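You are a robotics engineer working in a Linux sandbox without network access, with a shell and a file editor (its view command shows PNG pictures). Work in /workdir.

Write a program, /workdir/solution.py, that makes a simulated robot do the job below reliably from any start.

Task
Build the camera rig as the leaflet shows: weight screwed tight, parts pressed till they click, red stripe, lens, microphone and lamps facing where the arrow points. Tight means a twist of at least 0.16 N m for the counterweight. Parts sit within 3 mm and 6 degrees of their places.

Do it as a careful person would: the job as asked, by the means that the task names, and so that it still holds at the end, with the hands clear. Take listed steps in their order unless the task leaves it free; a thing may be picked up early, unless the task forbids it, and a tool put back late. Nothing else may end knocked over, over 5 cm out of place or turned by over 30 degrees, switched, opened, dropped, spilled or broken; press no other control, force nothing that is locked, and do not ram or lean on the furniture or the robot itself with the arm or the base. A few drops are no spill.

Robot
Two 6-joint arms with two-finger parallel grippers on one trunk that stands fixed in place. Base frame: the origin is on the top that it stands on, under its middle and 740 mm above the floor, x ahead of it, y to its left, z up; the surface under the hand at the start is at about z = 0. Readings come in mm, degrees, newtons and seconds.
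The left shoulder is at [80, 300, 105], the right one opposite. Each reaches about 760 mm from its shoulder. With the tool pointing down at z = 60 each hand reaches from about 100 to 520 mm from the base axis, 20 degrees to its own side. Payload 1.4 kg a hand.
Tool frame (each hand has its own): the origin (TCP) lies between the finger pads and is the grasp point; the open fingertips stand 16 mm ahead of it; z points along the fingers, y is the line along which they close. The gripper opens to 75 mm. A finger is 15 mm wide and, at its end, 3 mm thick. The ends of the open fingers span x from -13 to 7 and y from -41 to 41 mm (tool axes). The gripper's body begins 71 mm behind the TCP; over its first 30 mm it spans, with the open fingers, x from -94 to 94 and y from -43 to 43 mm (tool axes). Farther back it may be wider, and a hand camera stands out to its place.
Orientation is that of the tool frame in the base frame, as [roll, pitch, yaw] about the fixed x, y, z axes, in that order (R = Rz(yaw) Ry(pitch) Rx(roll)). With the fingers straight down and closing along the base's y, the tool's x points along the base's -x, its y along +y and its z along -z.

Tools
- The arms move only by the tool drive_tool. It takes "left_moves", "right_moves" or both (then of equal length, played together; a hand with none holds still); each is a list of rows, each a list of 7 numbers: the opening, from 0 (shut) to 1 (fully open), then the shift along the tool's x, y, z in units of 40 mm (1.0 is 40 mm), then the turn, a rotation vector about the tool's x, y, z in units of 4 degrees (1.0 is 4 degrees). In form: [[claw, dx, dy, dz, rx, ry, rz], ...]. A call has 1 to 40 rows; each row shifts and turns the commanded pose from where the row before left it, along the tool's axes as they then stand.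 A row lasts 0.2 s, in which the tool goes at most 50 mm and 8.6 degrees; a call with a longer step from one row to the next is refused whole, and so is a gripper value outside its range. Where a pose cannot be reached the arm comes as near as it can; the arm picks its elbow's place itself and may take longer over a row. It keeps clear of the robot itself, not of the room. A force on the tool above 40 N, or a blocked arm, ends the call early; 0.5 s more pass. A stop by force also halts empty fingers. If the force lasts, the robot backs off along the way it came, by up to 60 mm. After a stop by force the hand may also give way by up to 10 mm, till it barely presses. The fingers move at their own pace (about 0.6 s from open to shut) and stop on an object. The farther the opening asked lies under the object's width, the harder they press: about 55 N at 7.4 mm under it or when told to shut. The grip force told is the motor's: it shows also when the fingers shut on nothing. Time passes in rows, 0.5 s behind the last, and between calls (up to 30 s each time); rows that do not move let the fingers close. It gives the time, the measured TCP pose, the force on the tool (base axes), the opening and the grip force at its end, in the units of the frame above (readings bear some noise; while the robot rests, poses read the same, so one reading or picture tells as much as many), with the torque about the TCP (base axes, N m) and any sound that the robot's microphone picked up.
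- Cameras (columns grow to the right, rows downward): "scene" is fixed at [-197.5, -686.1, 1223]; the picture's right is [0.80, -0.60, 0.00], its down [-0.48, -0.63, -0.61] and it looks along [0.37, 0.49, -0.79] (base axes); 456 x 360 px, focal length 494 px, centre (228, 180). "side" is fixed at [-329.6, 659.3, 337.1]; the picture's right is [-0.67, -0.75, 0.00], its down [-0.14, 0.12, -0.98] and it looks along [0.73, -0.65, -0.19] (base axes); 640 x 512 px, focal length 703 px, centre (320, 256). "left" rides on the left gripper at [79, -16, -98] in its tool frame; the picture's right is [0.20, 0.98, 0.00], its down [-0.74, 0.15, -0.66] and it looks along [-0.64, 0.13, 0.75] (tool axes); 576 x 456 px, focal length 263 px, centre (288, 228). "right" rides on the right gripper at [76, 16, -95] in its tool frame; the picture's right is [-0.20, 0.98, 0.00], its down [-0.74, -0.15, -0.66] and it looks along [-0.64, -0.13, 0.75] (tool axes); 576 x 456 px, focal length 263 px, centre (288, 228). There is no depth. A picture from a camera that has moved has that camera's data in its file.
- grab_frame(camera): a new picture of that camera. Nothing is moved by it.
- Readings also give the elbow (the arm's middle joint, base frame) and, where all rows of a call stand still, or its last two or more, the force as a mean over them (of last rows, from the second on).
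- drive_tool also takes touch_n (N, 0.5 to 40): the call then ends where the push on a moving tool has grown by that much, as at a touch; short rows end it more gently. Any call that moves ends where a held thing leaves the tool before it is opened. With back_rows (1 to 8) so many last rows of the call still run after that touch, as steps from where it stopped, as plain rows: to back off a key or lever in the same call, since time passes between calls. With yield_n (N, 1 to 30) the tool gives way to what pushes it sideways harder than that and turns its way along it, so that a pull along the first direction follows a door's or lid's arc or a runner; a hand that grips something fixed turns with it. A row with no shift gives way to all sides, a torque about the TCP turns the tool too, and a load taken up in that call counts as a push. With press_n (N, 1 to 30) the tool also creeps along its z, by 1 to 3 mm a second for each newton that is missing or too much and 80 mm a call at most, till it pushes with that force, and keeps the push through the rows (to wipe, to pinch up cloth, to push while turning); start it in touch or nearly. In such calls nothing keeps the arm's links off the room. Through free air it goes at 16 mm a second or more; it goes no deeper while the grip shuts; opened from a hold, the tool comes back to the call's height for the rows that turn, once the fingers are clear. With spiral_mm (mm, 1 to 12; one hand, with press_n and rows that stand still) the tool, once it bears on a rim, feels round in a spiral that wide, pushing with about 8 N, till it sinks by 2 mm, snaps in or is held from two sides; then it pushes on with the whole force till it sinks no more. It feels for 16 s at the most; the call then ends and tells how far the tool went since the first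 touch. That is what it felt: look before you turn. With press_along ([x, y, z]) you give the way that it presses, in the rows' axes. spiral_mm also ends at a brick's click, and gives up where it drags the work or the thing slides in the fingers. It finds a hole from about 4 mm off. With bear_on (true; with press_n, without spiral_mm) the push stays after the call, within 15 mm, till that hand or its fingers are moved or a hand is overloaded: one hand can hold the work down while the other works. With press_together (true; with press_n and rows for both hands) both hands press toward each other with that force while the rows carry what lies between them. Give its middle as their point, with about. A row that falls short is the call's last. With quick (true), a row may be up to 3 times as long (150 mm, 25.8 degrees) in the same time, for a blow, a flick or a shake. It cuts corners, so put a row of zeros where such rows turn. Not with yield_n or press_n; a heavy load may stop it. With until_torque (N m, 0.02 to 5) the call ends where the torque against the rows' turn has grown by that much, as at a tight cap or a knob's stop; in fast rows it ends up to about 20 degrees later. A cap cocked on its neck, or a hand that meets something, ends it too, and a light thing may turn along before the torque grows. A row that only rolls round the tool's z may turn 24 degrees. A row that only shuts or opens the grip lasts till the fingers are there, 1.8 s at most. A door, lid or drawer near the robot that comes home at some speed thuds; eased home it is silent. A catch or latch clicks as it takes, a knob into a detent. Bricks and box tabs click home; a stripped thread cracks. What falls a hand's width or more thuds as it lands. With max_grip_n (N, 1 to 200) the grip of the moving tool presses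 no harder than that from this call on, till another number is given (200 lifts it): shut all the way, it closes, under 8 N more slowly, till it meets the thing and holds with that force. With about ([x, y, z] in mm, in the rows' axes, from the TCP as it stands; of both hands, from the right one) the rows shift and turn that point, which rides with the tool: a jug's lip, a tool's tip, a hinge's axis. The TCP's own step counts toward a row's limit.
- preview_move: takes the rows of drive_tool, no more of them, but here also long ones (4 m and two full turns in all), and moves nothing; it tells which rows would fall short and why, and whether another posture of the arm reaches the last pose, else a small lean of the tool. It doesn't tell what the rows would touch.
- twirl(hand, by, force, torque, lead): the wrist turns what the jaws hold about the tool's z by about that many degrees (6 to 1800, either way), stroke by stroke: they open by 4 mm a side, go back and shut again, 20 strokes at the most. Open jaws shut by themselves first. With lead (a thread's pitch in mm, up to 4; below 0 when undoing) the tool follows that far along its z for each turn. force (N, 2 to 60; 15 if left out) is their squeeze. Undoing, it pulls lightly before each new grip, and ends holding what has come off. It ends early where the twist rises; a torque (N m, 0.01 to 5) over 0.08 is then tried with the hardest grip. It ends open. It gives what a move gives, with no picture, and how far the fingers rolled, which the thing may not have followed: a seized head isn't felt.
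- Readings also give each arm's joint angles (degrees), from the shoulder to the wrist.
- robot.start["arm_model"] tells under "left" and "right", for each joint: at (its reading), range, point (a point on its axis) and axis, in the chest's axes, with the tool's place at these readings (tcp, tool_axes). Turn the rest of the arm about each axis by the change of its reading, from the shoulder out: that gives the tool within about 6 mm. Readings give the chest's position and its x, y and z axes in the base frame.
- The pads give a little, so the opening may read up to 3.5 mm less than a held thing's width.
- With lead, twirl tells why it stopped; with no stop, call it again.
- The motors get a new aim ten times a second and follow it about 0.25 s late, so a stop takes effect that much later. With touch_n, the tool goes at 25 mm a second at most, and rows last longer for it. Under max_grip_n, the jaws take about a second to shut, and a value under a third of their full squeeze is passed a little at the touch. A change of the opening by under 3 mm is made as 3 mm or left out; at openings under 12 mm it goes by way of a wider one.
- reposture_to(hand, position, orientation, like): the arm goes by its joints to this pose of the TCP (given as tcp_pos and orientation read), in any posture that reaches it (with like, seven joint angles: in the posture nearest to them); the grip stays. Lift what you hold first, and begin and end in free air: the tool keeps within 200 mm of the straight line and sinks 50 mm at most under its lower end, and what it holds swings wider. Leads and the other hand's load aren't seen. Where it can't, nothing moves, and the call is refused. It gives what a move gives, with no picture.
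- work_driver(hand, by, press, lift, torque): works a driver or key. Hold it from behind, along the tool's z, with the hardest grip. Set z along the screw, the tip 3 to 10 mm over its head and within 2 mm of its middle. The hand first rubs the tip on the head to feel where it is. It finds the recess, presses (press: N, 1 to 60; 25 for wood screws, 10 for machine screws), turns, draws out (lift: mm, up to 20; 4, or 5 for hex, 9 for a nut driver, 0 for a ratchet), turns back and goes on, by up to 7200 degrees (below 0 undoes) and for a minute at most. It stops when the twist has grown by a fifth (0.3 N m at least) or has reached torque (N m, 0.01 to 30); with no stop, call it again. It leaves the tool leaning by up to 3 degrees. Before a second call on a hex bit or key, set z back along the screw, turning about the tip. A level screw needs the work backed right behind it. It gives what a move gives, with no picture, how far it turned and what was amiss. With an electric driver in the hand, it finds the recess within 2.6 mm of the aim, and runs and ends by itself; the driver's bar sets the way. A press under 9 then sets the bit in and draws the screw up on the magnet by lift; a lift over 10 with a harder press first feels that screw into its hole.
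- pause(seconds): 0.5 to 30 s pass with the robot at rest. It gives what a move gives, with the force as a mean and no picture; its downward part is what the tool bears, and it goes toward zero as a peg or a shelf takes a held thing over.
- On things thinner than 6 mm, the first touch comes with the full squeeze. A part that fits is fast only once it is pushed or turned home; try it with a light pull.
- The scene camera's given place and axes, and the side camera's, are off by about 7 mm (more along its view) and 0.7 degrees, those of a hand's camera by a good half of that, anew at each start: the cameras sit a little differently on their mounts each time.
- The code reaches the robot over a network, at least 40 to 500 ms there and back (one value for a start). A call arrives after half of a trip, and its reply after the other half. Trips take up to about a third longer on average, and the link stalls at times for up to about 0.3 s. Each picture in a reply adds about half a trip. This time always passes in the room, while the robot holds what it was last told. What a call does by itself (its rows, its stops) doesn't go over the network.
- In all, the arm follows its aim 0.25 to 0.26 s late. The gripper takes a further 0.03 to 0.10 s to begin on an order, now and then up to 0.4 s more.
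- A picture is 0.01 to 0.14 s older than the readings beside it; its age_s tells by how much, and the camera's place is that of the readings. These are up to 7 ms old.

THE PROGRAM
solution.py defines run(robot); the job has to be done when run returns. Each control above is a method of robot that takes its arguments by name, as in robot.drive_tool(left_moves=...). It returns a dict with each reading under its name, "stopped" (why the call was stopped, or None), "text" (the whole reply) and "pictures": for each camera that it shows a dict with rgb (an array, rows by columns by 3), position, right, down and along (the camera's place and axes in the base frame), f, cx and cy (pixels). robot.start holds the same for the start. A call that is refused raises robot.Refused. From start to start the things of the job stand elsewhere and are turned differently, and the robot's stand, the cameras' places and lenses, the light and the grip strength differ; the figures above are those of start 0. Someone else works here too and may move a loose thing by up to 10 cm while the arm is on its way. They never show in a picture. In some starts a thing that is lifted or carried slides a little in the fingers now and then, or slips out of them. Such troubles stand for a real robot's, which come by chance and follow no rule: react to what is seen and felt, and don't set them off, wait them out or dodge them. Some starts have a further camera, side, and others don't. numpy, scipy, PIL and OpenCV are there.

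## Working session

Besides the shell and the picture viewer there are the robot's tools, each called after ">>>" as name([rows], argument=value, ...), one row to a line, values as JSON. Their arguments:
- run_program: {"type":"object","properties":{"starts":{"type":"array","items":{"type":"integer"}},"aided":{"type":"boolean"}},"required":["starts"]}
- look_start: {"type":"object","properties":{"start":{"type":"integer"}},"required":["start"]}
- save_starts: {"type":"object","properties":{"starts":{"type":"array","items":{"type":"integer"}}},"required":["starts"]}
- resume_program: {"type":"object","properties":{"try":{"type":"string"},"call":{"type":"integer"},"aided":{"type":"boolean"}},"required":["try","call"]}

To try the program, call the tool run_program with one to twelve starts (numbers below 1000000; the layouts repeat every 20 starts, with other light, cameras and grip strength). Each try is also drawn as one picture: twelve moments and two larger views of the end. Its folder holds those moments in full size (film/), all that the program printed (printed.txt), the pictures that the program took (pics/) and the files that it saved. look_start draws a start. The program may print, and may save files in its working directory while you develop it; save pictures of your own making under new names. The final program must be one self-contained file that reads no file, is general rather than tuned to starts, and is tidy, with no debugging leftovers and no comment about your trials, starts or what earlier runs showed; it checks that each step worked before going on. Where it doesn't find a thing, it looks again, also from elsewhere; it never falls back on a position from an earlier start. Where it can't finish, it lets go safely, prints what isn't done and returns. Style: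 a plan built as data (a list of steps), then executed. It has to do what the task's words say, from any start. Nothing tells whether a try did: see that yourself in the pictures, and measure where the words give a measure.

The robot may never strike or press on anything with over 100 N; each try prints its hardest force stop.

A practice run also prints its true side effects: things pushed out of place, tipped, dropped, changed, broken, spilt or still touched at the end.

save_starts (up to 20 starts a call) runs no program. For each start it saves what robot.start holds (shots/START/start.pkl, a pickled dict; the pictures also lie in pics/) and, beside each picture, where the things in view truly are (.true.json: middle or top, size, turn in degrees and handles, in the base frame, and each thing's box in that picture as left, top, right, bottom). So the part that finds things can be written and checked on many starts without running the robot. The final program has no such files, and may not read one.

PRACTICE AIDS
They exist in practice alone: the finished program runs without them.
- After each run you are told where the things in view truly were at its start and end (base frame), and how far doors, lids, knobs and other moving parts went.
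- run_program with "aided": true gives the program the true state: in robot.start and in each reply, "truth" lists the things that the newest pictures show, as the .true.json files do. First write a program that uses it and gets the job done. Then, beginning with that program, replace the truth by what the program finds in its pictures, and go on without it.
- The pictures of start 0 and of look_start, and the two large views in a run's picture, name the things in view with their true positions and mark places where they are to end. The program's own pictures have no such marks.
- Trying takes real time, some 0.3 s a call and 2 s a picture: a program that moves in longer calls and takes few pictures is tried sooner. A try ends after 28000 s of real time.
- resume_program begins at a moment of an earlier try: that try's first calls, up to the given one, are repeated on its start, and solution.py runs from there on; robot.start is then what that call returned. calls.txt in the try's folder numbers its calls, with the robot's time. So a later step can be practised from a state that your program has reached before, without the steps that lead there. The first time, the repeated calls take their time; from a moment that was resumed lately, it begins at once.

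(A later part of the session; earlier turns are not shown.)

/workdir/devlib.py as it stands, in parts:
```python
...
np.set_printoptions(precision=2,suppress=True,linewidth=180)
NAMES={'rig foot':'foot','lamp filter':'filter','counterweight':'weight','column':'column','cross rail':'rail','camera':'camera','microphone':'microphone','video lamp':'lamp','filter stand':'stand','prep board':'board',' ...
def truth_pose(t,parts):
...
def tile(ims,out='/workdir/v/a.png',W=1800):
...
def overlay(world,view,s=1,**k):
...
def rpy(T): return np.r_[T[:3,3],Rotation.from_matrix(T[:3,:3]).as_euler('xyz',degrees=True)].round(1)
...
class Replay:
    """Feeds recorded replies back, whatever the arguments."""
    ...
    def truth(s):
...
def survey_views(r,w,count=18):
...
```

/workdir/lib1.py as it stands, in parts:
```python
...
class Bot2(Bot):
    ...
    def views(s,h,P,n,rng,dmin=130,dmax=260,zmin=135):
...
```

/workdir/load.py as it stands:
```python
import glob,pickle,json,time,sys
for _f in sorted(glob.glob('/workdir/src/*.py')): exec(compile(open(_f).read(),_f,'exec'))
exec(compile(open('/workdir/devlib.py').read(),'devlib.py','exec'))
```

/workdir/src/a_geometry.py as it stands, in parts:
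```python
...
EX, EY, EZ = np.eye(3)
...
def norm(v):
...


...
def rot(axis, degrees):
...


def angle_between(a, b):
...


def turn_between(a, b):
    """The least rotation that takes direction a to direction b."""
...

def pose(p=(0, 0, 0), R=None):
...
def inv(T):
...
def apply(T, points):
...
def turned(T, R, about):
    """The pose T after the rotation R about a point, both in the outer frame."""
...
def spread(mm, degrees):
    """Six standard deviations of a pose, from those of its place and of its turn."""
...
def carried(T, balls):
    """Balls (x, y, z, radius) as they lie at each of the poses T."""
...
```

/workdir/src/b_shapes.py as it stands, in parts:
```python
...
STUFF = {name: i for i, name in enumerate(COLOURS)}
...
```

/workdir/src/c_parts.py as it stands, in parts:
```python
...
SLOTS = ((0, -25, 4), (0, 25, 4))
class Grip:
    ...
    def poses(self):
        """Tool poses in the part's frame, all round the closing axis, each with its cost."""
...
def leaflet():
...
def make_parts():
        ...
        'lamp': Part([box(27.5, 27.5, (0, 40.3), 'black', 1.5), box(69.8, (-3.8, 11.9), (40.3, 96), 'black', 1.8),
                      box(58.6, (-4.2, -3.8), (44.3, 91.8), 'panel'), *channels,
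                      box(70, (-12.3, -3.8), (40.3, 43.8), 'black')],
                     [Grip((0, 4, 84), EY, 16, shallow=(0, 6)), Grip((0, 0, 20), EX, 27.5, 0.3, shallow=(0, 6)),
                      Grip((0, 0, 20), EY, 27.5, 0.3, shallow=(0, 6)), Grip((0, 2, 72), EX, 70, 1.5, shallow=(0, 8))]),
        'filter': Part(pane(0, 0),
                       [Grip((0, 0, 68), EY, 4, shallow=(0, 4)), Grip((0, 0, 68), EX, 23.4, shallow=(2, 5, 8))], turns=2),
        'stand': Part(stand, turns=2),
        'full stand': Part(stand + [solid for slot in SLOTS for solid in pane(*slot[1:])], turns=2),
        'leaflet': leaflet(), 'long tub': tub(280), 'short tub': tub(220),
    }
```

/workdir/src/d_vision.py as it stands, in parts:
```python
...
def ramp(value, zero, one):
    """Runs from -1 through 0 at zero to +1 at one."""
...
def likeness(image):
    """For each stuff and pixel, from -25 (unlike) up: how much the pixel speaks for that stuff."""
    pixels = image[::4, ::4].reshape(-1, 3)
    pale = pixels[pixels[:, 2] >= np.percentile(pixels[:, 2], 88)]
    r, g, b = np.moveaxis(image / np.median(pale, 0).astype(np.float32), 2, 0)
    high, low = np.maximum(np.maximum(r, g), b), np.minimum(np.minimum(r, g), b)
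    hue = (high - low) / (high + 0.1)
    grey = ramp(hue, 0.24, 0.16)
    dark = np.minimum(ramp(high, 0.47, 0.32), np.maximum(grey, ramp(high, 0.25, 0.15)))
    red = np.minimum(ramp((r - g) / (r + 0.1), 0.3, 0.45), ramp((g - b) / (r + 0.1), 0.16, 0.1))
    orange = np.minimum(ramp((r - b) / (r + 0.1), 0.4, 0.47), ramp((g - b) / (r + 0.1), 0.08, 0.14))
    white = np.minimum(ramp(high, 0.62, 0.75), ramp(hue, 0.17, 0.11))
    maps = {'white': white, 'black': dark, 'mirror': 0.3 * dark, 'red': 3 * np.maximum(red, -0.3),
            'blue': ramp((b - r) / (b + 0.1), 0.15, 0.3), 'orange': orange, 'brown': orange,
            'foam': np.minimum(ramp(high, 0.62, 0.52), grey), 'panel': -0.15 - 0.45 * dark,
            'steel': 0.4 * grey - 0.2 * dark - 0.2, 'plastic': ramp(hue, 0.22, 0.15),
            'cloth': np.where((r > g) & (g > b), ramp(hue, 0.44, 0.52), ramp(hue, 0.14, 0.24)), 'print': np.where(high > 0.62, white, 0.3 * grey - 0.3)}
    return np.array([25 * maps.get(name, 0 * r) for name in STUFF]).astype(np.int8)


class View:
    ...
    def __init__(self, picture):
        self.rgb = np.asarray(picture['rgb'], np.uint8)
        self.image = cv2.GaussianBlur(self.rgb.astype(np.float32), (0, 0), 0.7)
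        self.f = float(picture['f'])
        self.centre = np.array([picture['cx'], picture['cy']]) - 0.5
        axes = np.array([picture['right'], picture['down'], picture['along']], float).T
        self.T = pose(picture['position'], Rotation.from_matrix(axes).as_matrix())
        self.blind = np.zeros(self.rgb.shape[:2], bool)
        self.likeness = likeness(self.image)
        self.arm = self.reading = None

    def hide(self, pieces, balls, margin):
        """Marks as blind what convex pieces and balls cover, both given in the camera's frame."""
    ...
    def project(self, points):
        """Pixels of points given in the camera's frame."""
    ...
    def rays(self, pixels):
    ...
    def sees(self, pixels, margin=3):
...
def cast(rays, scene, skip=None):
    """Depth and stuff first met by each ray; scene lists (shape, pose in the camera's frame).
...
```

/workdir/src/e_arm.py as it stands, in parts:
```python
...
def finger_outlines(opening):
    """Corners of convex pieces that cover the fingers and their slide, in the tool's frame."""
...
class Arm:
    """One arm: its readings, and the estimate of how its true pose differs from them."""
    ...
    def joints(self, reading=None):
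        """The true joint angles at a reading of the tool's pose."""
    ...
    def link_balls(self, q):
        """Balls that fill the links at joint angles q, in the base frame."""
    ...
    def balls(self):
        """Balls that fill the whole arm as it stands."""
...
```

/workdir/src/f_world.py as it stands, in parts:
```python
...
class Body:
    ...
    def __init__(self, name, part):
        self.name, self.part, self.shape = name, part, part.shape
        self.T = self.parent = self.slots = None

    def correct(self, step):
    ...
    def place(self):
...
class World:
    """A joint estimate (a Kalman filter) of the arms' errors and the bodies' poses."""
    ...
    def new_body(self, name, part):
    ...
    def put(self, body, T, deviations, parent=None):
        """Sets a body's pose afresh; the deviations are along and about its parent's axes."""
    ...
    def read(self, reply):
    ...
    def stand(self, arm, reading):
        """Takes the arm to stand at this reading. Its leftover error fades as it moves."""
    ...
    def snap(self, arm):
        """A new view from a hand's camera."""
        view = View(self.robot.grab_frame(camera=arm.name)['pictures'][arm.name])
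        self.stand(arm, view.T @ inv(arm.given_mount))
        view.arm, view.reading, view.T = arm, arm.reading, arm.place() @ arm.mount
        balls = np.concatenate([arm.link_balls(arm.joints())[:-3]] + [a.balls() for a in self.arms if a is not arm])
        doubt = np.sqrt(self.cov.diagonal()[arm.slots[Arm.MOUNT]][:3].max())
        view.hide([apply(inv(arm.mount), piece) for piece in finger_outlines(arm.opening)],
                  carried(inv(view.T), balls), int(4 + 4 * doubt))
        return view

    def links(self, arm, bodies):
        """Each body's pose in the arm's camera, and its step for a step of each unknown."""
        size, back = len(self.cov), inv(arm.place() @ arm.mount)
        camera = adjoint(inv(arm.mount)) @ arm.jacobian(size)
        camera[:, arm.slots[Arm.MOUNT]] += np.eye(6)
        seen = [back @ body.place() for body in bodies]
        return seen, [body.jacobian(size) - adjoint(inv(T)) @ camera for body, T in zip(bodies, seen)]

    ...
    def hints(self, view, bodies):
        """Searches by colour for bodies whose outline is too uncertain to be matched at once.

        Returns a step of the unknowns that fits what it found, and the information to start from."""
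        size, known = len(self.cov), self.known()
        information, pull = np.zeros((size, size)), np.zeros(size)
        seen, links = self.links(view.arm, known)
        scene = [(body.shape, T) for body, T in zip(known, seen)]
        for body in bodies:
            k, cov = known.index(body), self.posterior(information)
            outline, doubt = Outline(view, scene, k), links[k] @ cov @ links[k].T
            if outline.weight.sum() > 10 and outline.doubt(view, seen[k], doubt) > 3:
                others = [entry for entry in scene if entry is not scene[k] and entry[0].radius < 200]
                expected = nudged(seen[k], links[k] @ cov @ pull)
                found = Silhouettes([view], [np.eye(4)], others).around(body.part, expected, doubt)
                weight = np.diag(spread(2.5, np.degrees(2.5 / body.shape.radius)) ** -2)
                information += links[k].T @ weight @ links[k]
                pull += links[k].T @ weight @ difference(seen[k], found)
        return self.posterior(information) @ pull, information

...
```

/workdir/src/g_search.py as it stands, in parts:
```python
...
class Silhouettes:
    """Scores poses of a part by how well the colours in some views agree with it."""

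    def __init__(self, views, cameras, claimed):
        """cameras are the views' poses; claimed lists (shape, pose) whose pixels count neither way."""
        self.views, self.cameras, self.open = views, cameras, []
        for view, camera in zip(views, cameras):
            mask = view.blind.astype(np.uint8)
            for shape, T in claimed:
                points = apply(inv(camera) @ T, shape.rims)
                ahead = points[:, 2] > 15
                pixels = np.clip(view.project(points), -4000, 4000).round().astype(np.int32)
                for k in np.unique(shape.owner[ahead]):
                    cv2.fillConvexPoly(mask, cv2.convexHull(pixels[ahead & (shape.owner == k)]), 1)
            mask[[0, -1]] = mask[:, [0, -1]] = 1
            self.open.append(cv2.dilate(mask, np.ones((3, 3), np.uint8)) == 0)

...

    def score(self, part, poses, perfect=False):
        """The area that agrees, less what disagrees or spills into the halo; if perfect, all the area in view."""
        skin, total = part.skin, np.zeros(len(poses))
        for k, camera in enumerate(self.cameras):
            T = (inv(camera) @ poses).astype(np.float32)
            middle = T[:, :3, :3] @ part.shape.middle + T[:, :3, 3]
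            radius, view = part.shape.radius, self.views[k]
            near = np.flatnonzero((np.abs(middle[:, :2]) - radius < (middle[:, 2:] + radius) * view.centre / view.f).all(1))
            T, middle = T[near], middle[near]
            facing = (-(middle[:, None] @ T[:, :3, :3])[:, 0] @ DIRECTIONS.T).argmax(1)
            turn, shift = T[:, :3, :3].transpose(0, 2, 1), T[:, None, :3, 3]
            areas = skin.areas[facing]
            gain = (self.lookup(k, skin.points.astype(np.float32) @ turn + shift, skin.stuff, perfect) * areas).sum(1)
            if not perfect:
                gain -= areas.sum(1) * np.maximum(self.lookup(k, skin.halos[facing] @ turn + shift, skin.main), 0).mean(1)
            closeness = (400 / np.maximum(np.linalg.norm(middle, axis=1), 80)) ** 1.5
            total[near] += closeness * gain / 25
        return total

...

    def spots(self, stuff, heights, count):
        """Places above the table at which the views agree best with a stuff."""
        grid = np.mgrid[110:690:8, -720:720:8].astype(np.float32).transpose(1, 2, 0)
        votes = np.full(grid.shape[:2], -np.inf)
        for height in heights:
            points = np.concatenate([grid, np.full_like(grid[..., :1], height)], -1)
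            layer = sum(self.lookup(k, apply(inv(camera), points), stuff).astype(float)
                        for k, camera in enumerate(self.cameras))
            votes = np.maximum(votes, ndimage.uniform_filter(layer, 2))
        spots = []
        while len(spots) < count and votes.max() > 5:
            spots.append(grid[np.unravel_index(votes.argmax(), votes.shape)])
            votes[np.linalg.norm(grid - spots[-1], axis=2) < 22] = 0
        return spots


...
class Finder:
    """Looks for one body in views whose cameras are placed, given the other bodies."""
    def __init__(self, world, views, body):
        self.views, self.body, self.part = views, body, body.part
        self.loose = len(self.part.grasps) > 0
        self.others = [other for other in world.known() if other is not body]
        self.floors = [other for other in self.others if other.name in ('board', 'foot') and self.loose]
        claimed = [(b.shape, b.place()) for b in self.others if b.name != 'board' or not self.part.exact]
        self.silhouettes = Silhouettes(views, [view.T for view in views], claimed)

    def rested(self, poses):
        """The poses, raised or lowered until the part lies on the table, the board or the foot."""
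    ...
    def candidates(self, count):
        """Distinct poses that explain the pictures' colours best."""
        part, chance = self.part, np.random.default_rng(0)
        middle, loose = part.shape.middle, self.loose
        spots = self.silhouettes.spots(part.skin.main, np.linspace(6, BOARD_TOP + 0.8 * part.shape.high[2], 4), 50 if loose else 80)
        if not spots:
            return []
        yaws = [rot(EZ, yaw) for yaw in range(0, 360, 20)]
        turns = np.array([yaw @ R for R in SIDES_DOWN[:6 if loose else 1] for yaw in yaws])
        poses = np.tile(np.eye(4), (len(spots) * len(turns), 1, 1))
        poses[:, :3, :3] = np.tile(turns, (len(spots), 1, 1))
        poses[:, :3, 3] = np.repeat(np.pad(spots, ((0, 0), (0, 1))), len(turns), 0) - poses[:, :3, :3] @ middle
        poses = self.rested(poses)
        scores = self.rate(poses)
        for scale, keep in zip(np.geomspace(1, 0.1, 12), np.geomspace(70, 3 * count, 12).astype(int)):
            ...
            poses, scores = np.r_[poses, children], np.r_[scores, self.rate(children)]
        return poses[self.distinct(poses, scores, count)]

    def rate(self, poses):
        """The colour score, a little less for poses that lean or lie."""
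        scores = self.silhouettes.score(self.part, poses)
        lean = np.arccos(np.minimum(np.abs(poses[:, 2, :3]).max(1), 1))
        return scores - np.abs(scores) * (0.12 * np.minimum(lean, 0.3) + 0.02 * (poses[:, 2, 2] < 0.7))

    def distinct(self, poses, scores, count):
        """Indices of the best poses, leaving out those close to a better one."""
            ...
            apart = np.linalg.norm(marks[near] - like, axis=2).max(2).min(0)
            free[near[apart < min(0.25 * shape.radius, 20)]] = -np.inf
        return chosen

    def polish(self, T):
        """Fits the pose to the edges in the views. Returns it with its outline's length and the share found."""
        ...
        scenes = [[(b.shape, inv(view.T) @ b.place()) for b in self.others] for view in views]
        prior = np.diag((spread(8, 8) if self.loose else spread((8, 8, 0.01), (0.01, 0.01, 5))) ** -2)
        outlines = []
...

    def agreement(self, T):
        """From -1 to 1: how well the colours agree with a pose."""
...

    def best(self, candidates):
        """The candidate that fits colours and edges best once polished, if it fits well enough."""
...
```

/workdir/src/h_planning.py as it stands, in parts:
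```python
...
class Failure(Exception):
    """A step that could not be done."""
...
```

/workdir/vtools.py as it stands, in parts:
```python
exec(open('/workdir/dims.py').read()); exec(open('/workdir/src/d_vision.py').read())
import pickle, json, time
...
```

```bash
cd /workdir && python - <<'EOF'
s=open('src/g_search.py').read()
a=s.index("    def __init__(self, views, cameras, claimed)"); b=s.index("    def score(self")
s=s[:a]+'''    def __init__(self, views, cameras, known):
        """cameras are the views' poses. known lists (part, pose) of things that hide or explain pixels."""
        self.views, self.cameras, self.depths, self.unexplained = views, cameras, [], []
        for view, camera in zip(views, cameras):
            h, w = view.blind.shape
            scene = [(part.shape, inv(camera) @ T) for part, T in known]
            depth = cast(view.rays(np.mgrid[2.5:w:6, 2.5:h:6].T.reshape(-1, 2)), scene)[0]
            depth = cv2.resize(np.float32(depth).reshape(-(-h // 6), -1), (w, h), interpolation=cv2.INTER_NEAREST) + 10
            depth[view.blind] = depth[[0, -1]] = depth[:, [0, -1]] = -np.inf
            mask = np.zeros((h, w), np.uint8)
            for shape, T in (entry for entry, (part, _) in zip(scene, known) if part.exact):
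                points = apply(T, shape.rims)
                ahead = points[:, 2] > 15
                pixels = np.clip(view.project(points), -4000, 4000).round().astype(np.int32)
                for k in np.unique(shape.owner[ahead]):
                    cv2.fillConvexPoly(mask, cv2.convexHull(pixels[ahead & (shape.owner == k)]), 1)
            self.depths.append(depth)
            self.unexplained.append(cv2.dilate(mask, np.ones((3, 3), np.uint8)) == 0)

    def lookup(self, k, points, stuff, perfect=False):
        """The likeness of points, given in the frame of view k's camera, to their stuff."""
        view = self.views[k]
        h, w = view.blind.shape
        scale = np.float32(view.f) / np.maximum(points[..., 2], np.float32(0.01))
        x = np.clip(points[..., 0] * scale + np.float32(view.centre[0] + 0.5), 0, w - 1).astype(np.int32)
        y = np.clip(points[..., 1] * scale + np.float32(view.centre[1] + 0.5), 0, h - 1).astype(np.int32)
        pixel = y * w + x
        value = np.int8(25) if perfect else view.likeness.take(stuff * h * w + pixel)
        return value * ((points[..., 2] < self.depths[k].take(pixel)) & ((value < 0) | self.unexplained[k].take(pixel)))

'''+s[b:]
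s=s.replace("""        claimed = [(b.shape, b.place()) for b in self.others if b.name != 'board' or not self.part.exact]
        self.silhouettes = Silhouettes(views, [view.T for view in views], claimed)""","""        known = [(b.part, b.place()) for b in self.others if b.name != 'board' or not self.part.exact]
        self.silhouettes = Silhouettes(views, [view.T for view in views], known)""")
s=s.replace("""        spots = []
""","""        votes[np.hypot(grid[..., 0] - 60, 1.3 * np.maximum(np.abs(grid[..., 1]) - 300, 0)) > 640] = 0
        spots = []
""")
s=s.replace("def polish(self, T):","def polish(self, T, flat=False):").replace("(spread(8, 8) if self.loose else spread((8, 8, 0.01), (0.01, 0.01, 5)))","(spread(8, 8) if self.loose and not flat else spread((8, 8, 0.01), (0.01, 0.01, 5)))")
a=s.index("    def best(self")
s=s[:a]+'''    def merit(self, T, length, share):
        fitting = length > 12 and share > 0.6 and self.agreement(T) > 0.15
        return self.rate(T[None])[0] * share ** 2 if fitting else 0

    def best(self, candidates):
        """The best of the candidates and of their like turned round, and whether it stands flat; or None."""
        if not self.part.exact:
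            return next(((T, True) for T in candidates[:1] if self.agreement(T) > 0.4), None)
        fits = [self.polish(T) for T in candidates]
        if fits and len(self.part.symmetries) == 1:
            T = max(fits, key=lambda fit: self.merit(*fit))[0]
            fits.append(self.polish(T @ turned(pose(), rot(EZ, 180), self.part.shape.middle)))
        fit = max(fits, key=lambda fit: self.merit(*fit), default=None)
        if fit is None or self.merit(*fit) <= 0:
            return None
        T = fit[0]
        if self.loose and angle_between(T[:3, 2], EZ) < 12:
            upright = turned(T, turn_between(T[:3, 2], EZ), apply(T, self.part.shape.middle))
            flat = self.polish(self.rested(upright[None])[0], flat=True)
            if flat[2] > fit[2] - 0.1 and self.merit(*flat) > 0.6 * self.merit(*fit):
                return flat[0], True
        return T, not self.loose
'''
open('src/g_search.py','w').write(s)
s=open('src/f_world.py').read()
s=s.replace("others = [entry for entry in scene if entry is not scene[k] and entry[0].radius < 200]","others = [(b.part, T) for b, T in zip(known, seen) if b is not body and b.name != 'board']")
open('src/f_world.py','w').write(s)
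s=open('src/d_vision.py').read()
s=s.replace("'red': 3 * np.maximum(red, -0.3),","'red': 4 * cv2.dilate(np.maximum(red, -0.3), np.ones((3, 3))),")
s=s.replace("red = np.minimum(ramp((r - g) / (r + 0.1), 0.3, 0.45)","red = np.minimum(ramp((r - g) / (r + 0.1), 0.18, 0.33)")
open('src/d_vision.py','w').write(s)
EOF
cat > src/j_eyes.py <<'EOF'


# ---------------------------------------------------------------- looking

# Joint angles of the left arm, high above the table, from which its camera sees all of its half.
SURVEY = ((0, -10, 80, 90, 0, 0), (-45, 5, 70, 70, 40, -45), (-50, 5, 65, 60, 5, 105), (-60, -15, 80, 90, -15, 105),
          (-65, -15, 95, 80, -35, 105), (5, -10, 75, 90, 25, 95), (30, -30, 95, 80, 15, 70),
          (40, -15, 85, 90, 0, 85), (15, 0, 70, 88, 0, -60))
FLAT = spread((2, 2, 0.15), (0.08, 0.08, 1.5))
LEANING = spread(2.5, 3)


class Eyes:
    """Finds the bodies with the hands' cameras and keeps the world's estimate up to date."""

    def __init__(self, world, hands, parts):
        self.world, self.hands, self.parts = world, hands, parts

    def place_cameras(self, views):
        for view in views:
            view.T = view.arm.place(view.reading) @ view.arm.mount

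    def calibrate(self, views, foot, board):
        """Learns the arms' errors from views of the foot, and then of the board too."""
        world, standing = self.world, [arm.reading for arm in self.world.arms]
        prior = world.cov.copy()

        def in_view(view):
            return view.sees(view.project(apply(inv(view.T) @ foot.T, foot.shape.points))).mean()

        for guess in Finder(world, views, foot).candidates(4):
            world.put(foot, guess, spread((15, 15, 0.1), (0.05, 0.05, 4)))
            clear = sorted((view for view in views if in_view(view) > 0.35), key=in_view, reverse=True)
            shares = [world.fit(view, [foot]).get(foot, (0, 0))[1] for view in clear]
            if shares and np.median(shares) > 0.8:
                break
            world.cov = prior.copy()
            for arm in world.arms:
                arm.errors[:] = 0
        else:
            raise Failure('the foot was not found')
        self.place_cameras(views)
        self.find(foot, views)
        if not self.find(board, views):
            raise Failure('the board was not found')
        world.cov = 0.98 * world.cov + 0.02 * np.where(prior != 0, prior, world.cov) if False else world.cov
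        for view in sorted(views, key=in_view, reverse=True):
            world.fit(view, [foot])
        for arm, reading in zip(world.arms, standing):
            world.stand(arm, reading)
        self.place_cameras(views)

    def find(self, body, views, guesses=None):
        """Searches the views for a body, near the guesses if there are any. True if it is there."""
        finder = Finder(self.world, views, body)
        found = finder.best(finder.candidates(5) if guesses is None else guesses)
        if found:
            self.world.put(body, found[0], FLAT if found[1] else LEANING)
        return bool(found)

    def find_furniture(self, views):
        """The leaflet and the tubs, which are only there to be kept clear of."""
        self.find(self.world.new_body('leaflet', self.parts['leaflet']), views)
        for _ in range(4):
            tub, options = self.world.new_body('tub', self.parts['long tub']), []
            for tub.part in (self.parts['long tub'], self.parts['short tub']):
                finder = Finder(self.world, views, tub)
                options += [(finder.rate(T[None])[0], tub.part, T) for T in finder.candidates(1)]
            if not options:
                return
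            _, tub.part, T = max(options, key=lambda option: option[0])
            if not self.find(tub, views, [T]):
                return

    def find_filters(self, stand, filters, views):
        """The stand is found with the filters in it, then each filter on its own."""
        stand.part = self.parts['full stand']
        found = self.find(stand, views)
        stand.part = self.parts['stand']
        for body, slot in zip(filters, SLOTS):
            if found:
                self.world.put(body, stand.place() @ pose(slot), spread((1.5, 1.5, 0.3), (1, 1, 1)))
EOF
sed -i '/world.cov = 0.98/d' src/j_eyes.py
python - <<'EOF'
s=open('/workdir/src/f_world.py').read()
s=s.replace("""        self.name, self.part, self.shape = name, part, part.shape
        self.T = self.parent = self.slots = None
""","""        self.name, self.part = name, part
        self.T = self.parent = self.slots = None

    @property
    def shape(self):
        return self.part.shape
""")
open('/workdir/src/f_world.py','w').write(s)
EOF
cat >> devlib.py <<'EOF'
def compare(w,TR):
    out=[]
    for b in w.bodies:
        if b.T is None:
            if b.name!='tub': out.append(b.name+':MISSING')
            continue
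        c=[t for t in TR if NAMES[t['name']]==b.name]
        if not c: continue
        T=b.place(); m=apply(T,b.shape.middle if b.name!='leaflet' else (0,96.5,133))
        t=min(c,key=lambda t:norm(m-t['centre'])); per=360/len(b.part.symmetries)
        yaw=np.degrees(np.arctan2(T[1,0],T[0,0])); e=np.r_[m-t['centre'],(yaw-t['yaw']+per/2)%per-per/2,angle_between(T[:3,2],EZ)-t['tilt']]
        if b.name=='weight': e[3]=0
        bad=abs(e).max()>(3.5 if b.part.exact else 9)
        out.append(b.name[:4]+('!%s'%e.round(0).astype(int).tolist() if bad else ':%.1f'%abs(e).max()))
    return ' '.join(out)
EOF
cat > t12.py <<'EOF'
from load import *
P=make_parts()
for run_ in sys.argv[1:]:
    t=time.time()
    r=Replay(run_); w=World(r); V=survey_views(r,w); E=Eyes(w,None,P)
    B=lambda n:w.new_body(n,P[n])
    E.calibrate(V,B('foot'),B('board')); t1=time.time()
    E.find_filters(B('stand'),[B('filter'),B('filter')],V)
    E.find_furniture(V); t2=time.time()
    for n in ['column','rail','camera','lamp','lamp','microphone','weight']: E.find(B(n),V)
    print(run_,'%.0f %.0f %.0f'%(t1-t,t2-t1,time.time()-t2),compare(w,r.truth()))
tile([overlay(w,V[i]) for i in (0,4,9,13,15,17)])
EOF
python t12.py 007_start0 007_start3
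```

```text
007_start0 13 22 29 foot:1.7 boar:0.5 stan:1.8 filt:1.9 filt:1.7 leaf![-13, -9, 0, 4, 0] tub:2.2 tub:3.8 tub:2.3 tub:4.2 colu:0.6 rail:1.3 came:1.9 lamp:1.7 lamp:2.0 micr:0.5 weig:2.6
007_start3 12 21 28 foot:2.1 boar:1.9 stan:1.9 filt:1.8 filt:1.9 leaf:5.3 tub:1.5 tub:1.9 tub:3.1 tub:2.7 column:MISSING rail:1.7 came:0.4 lamp:2.5 lamp![43, 390, -19, -37, 57] micr:1.0 weig:2.2
```

```bash
cd /workdir && cat > t13.py <<'EOF'
from load import *
P=make_parts()
r=Replay(sys.argv[1]); w=World(r); V=survey_views(r,w); E=Eyes(w,None,P)
B=lambda n:w.new_body(n,P[n])
E.calibrate(V,B('foot'),B('board'))
E.find_filters(B('stand'),[B('filter'),B('filter')],V)
E.find_furniture(V)
for n in ['column','rail','camera','lamp','lamp']:
    b=B(n); F=Finder(w,V,b)
    if n in sys.argv[2:]:
        print(np.array(F.silhouettes.spots(b.part.skin.main,np.linspace(6,90,4),50)).astype(int).tolist())
        for c in F.candidates(5):
            T,l,s=F.polish(c); print(n,rpy(T@pose(b.shape.middle)),'%.0f %.0f len %.0f share %.2f agree %.2f'%(F.rate(c[None])[0],F.rate(T[None])[0],l,s,F.agreement(T)))
    E.find(b,V)
tile([overlay(w,V[i],3,box=bx) for i,bx in ((4,(0,200,200,456)),(9,(150,170,350,320)),(15,(130,200,330,350)),(17,(0,320,260,456)))])
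EOF
python t13.py 007_start3 column lamp
```

```text
[[374, 416], [430, 448], [454, 424], [366, 448], [422, 424], [430, 472], [454, 456], [414, 512], [438, 408], [462, 480], [398, 488], [390, 432], [406, 408], [406, 464], [366, 472], [430, 496], [390, 512], [454, 392], [478, 424], [270, 72], [422, 392], [422, 368], [398, 376], [382, 392], [374, 496], [366, 376], [478, 536], [478, 448], [478, 400], [462, 512], [502, 512], [446, 368], [398, 560], [414, 536], [502, 424], [438, 568], [390, 536], [502, 448], [470, 376], [414, 576], [478, 496], [358, 400], [486, 472], [438, 544], [502, 488], [350, 432], [382, 360], [502, 400], [470, 560], [438, 520]]
column [378.3 442.2  37.9 169.3 -49.  -59. ] 6905 4035 len 122 share 0.24 agree 0.34
column [371.7 418.7  50.4 158.1 -29.2 -46.6] 6765 5470 len 173 share 0.32 agree 0.37
column [388.3 431.5  35.5 161.7 -46.8 -31.7] 6745 5384 len 114 share 0.14 agree 0.45
column [ 375.1  410.8   41.4 -135.9  -38.5 -139.8] 6686 5778 len 146 share 0.21 agree 0.41
column [ 388.2  420.2   46.9 -154.1  -53.   -84.8] 6650 7380 len 160 share 0.19 agree 0.45
[[510, -304], [558, -400], [398, 248], [542, -384], [582, -408], [526, -320], [542, -360], [542, -288], [542, 80], [542, -336], [566, -376], [566, -296], [374, -512], [398, -512], [550, -312], [574, -352], [502, -632], [598, -384], [510, -584], [598, -360], [542, 56], [510, -608], [550, 264], [358, 280], [510, -336], [566, -328], [366, -536], [422, -512], [382, 272], [590, -336], [486, -520], [566, 56], [566, 88], [502, -280], [414, -656], [614, -400], [478, -560], [454, -640], [470, -536], [390, -632], [526, -632], [446, -520], [566, -424], [366, -584], [366, -672], [494, -256], [582, 584], [454, -576], [566, 568], [582, -312]]
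lamp [ 521.2 -308.1   55.5   11.2   15.2   38.8] 16789 14908 len 222 share 0.81 agree 0.67
lamp [ 523.1 -310.7   53.7   15.9   12.3   45. ] 14304 16346 len 223 share 0.69 agree 0.68
lamp [ 521.3 -308.1   55.5   10.9   15.    39.2] 12544 14871 len 200 share 0.80 agree 0.67
lamp [ 520.7 -307.2   55.5   13.7   14.5   40.5] 12498 15514 len 200 share 0.80 agree 0.69
lamp [ 520.9 -307.5   55.5   12.9   14.6   40.3] 12237 14659 len 212 share 0.81 agree 0.65
[[398, 248], [542, 80], [374, -512], [398, -512], [502, -632], [510, -584], [542, 56], [510, -608], [550, 264], [358, 280], [366, -536], [590, -368], [422, -512], [382, 272], [486, -520], [566, 56], [614, -392], [566, 88], [414, -656], [558, -360], [478, -560], [454, -640], [470, -536], [582, -392], [390, -632], [526, -632], [446, -520], [366, -584], [366, -672], [582, 584], [454, -576], [566, 568], [110, 224], [110, 264], [662, -32], [542, -400], [638, -56], [686, 16], [366, -560], [630, -8], [486, -584], [670, -8], [486, -608], [118, -216], [566, -408], [358, -488], [366, -720], [638, -32], [366, -632], [382, -480]]
lamp [564.9  84.3  34.7  70.1 -42.7   1.2] 10001 8002 len 58 share 0.72 agree 0.61
lamp [563.6  88.4  39.5  98.9 -64.2 -14.4] 8595 8595 len 0 share 0.00 agree 0.48
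lamp [ 567.5   74.8   46.8  154.2   -7.1 -100.1] 8499 8499 len 0 share 0.00 agree 0.50
lamp [570.1  51.9  34.3  42.1  74.2 134.8] 8270 2260 len 13 share 0.98 agree 0.41
lamp [556.6  85.   37.   54.7 -79.6  30.2] 7690 7690 len 0 share 0.00 agree 0.37
```

View /workdir/v/a.png

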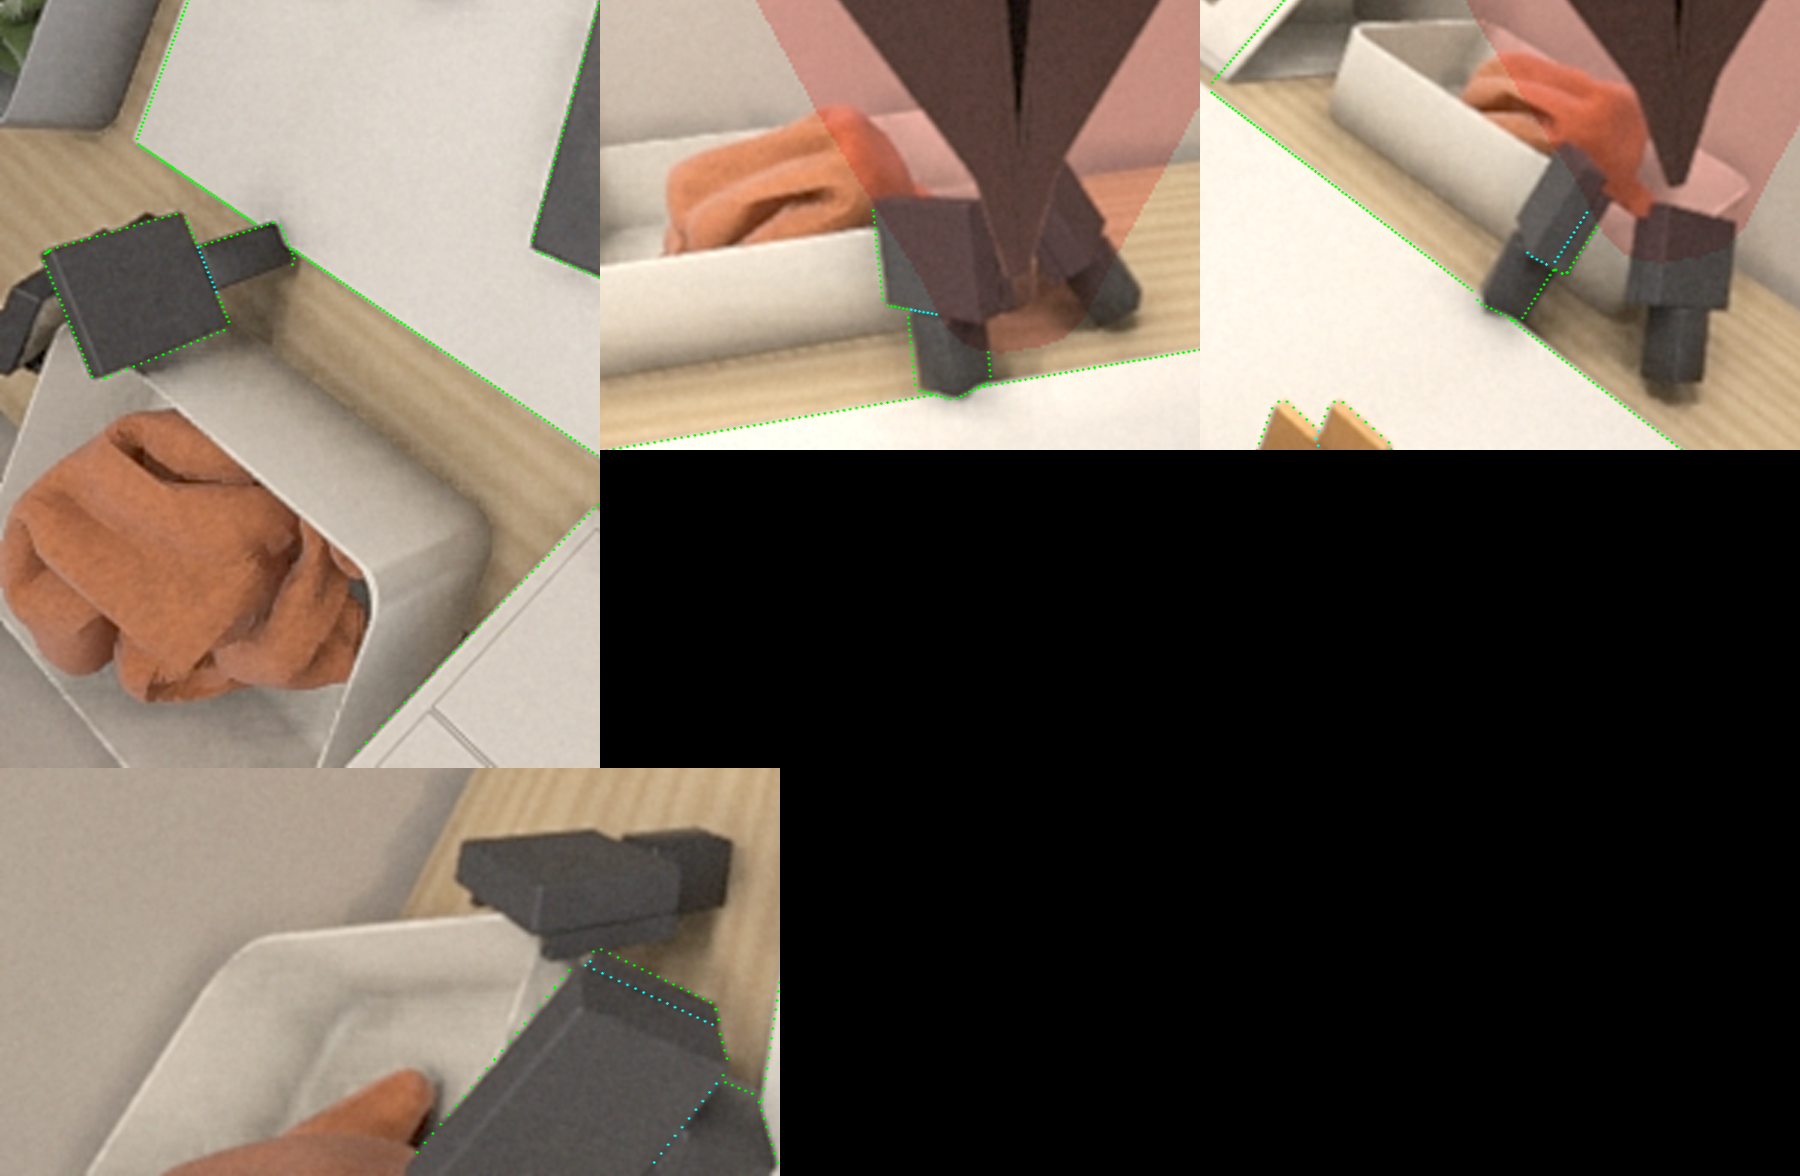

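```bash
cd /workdir && python - <<'EOF'
s=open('src/f_world.py').read()
a=s.index("        balls = np.concatenate([arm.link_balls(arm.joints())"); b=s.index("    def links(self")
s=s[:a]+'''        view.opening = arm.opening
        view.robot = np.concatenate([arm.link_balls(arm.joints())[:-3]] + [a.balls() for a in self.arms if a is not arm])
        self.mount_camera(view)
        return view

    def mount_camera(self, view):
        """Places a view's camera as now estimated, and blinds it where the robot shows."""
        arm = view.arm
        view.T = arm.place(view.reading) @ arm.mount
        doubt = np.sqrt(self.cov.diagonal()[arm.slots[Arm.MOUNT]][:3].max())
        view.hide([apply(inv(arm.mount), piece) for piece in finger_outlines(view.opening)],
                  carried(inv(view.T), view.robot), int(3 + 3 * doubt))

'''+s[b:]
s=s.replace("view.arm, view.reading, view.T = arm, arm.reading, arm.place() @ arm.mount\n        view.opening = arm.opening","view.arm, view.reading, view.opening = arm, arm.reading, arm.opening")
open('src/f_world.py','w').write(s)
s=open('src/d_vision.py').read()
s=s.replace("self.arm = self.reading = None","self.arm = self.reading = self.opening = self.robot = None")
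open('src/d_vision.py','w').write(s)
s=open('src/j_eyes.py').read()
s=s.replace("            view.T = view.arm.place(view.reading) @ view.arm.mount","            self.world.mount_camera(view)")
open('src/j_eyes.py','w').write(s)
s=open('src/g_search.py').read()
s=s.replace("""            depth = cast(view.rays(np.mgrid[2.5:w:6, 2.5:h:6].T.reshape(-1, 2)), scene)[0]
            depth = cv2.resize(np.float32(depth).reshape(-(-h // 6), -1), (w, h), interpolation=cv2.INTER_NEAREST) + 10
""","""            depth, stuff = cast(view.rays(np.mgrid[2.5:w:6, 2.5:h:6].T.reshape(-1, 2)), scene)
            depth += np.where(np.isin(stuff, (STUFF['print'], STUFF['cloth'])), -15, 8)
            depth = cv2.resize(np.float32(depth).reshape(-(-h // 6), -1), (w, h), interpolation=cv2.INTER_NEAREST)
""")
s=s.replace("""        return scores - np.abs(scores) * (0.12 * np.minimum(lean, 0.3) + 0.02 * (poses[:, 2, 2] < 0.7))
""","""        doubt = 0.12 * np.minimum(lean, 0.3) + 0.02 * (poses[:, 2, 2] < 0.7)
        return scores - np.abs(scores) * (doubt + 0.8 * self.in_furniture(poses[:, :3] @ np.r_[self.part.shape.middle, 1]))

    def in_furniture(self, points):
        inside = np.zeros(points.shape[:-1], bool)
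        for other in (other for other in self.others if not other.part.exact):
            xy = apply(inv(other.place()), points)[..., :2]
            inside |= ((xy > other.shape.low[:2] + 6) & (xy < other.shape.high[:2] - 6)).all(-1)
        return inside
""")
s=s.replace('"""The colour score, a little less for poses that lean or lie."""','"""The colour score: a little less for poses that lean or lie, much less inside a tub or the leaflet."""')
s=s.replace("def spots(self, stuff, heights, count):","def spots(self, stuff, heights, count, unlikely):")
s=s.replace("        spots = []\n","        votes[unlikely(points)] *= 0.1\n        spots = []\n")
s=s.replace("50 if loose else 80)","50 if loose else 80,\n                                       self.in_furniture)")
s=s.replace("return poses[self.distinct(poses, scores, count)]","return poses[self.distinct(poses, scores, count, 2)]").replace("def distinct(self, poses, scores, count):","def distinct(self, poses, scores, count, apartness=1):").replace("apart < min(0.25 * shape.radius, 20)","apart < apartness * min(0.25 * shape.radius, 20)")
s=s.replace("next(((T, True) for T in candidates[:1] if self.agreement(T) > 0.4), None)","next(((T, True) for T in candidates[:1] if self.agreement(T) > 0.4 and not self.in_furniture(apply(T, self.part.shape.middle))), None)")
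open('src/g_search.py','w').write(s)
EOF
python t12.py 007_start0 007_start3
```

```text
007_start0 12 22 27 foot:1.7 boar:0.3 stan:1.4 filt:1.4 filt:1.3 leaf![-12, -8, 0, 3, 0] tub:1.0 tub:3.4 tub:8.9 colu:0.4 rail:1.0 came:1.9 lamp:1.7 lamp:2.1 micr:0.6 weig:2.3
007_start3 13 20 28 foot:1.8 boar:1.4 stan:1.4 filt:1.4 filt:1.5 leaf![-13, -8, 0, 2, 0] tub:1.5 tub:3.2 tub![18, -17, -4, -15, 0] tub![90, -70, -4, -30, 0] colu:1.0 rail:1.4 came:0.4 lamp:1.7 lamp:2.7 micr:0.6 weig:2.0
```

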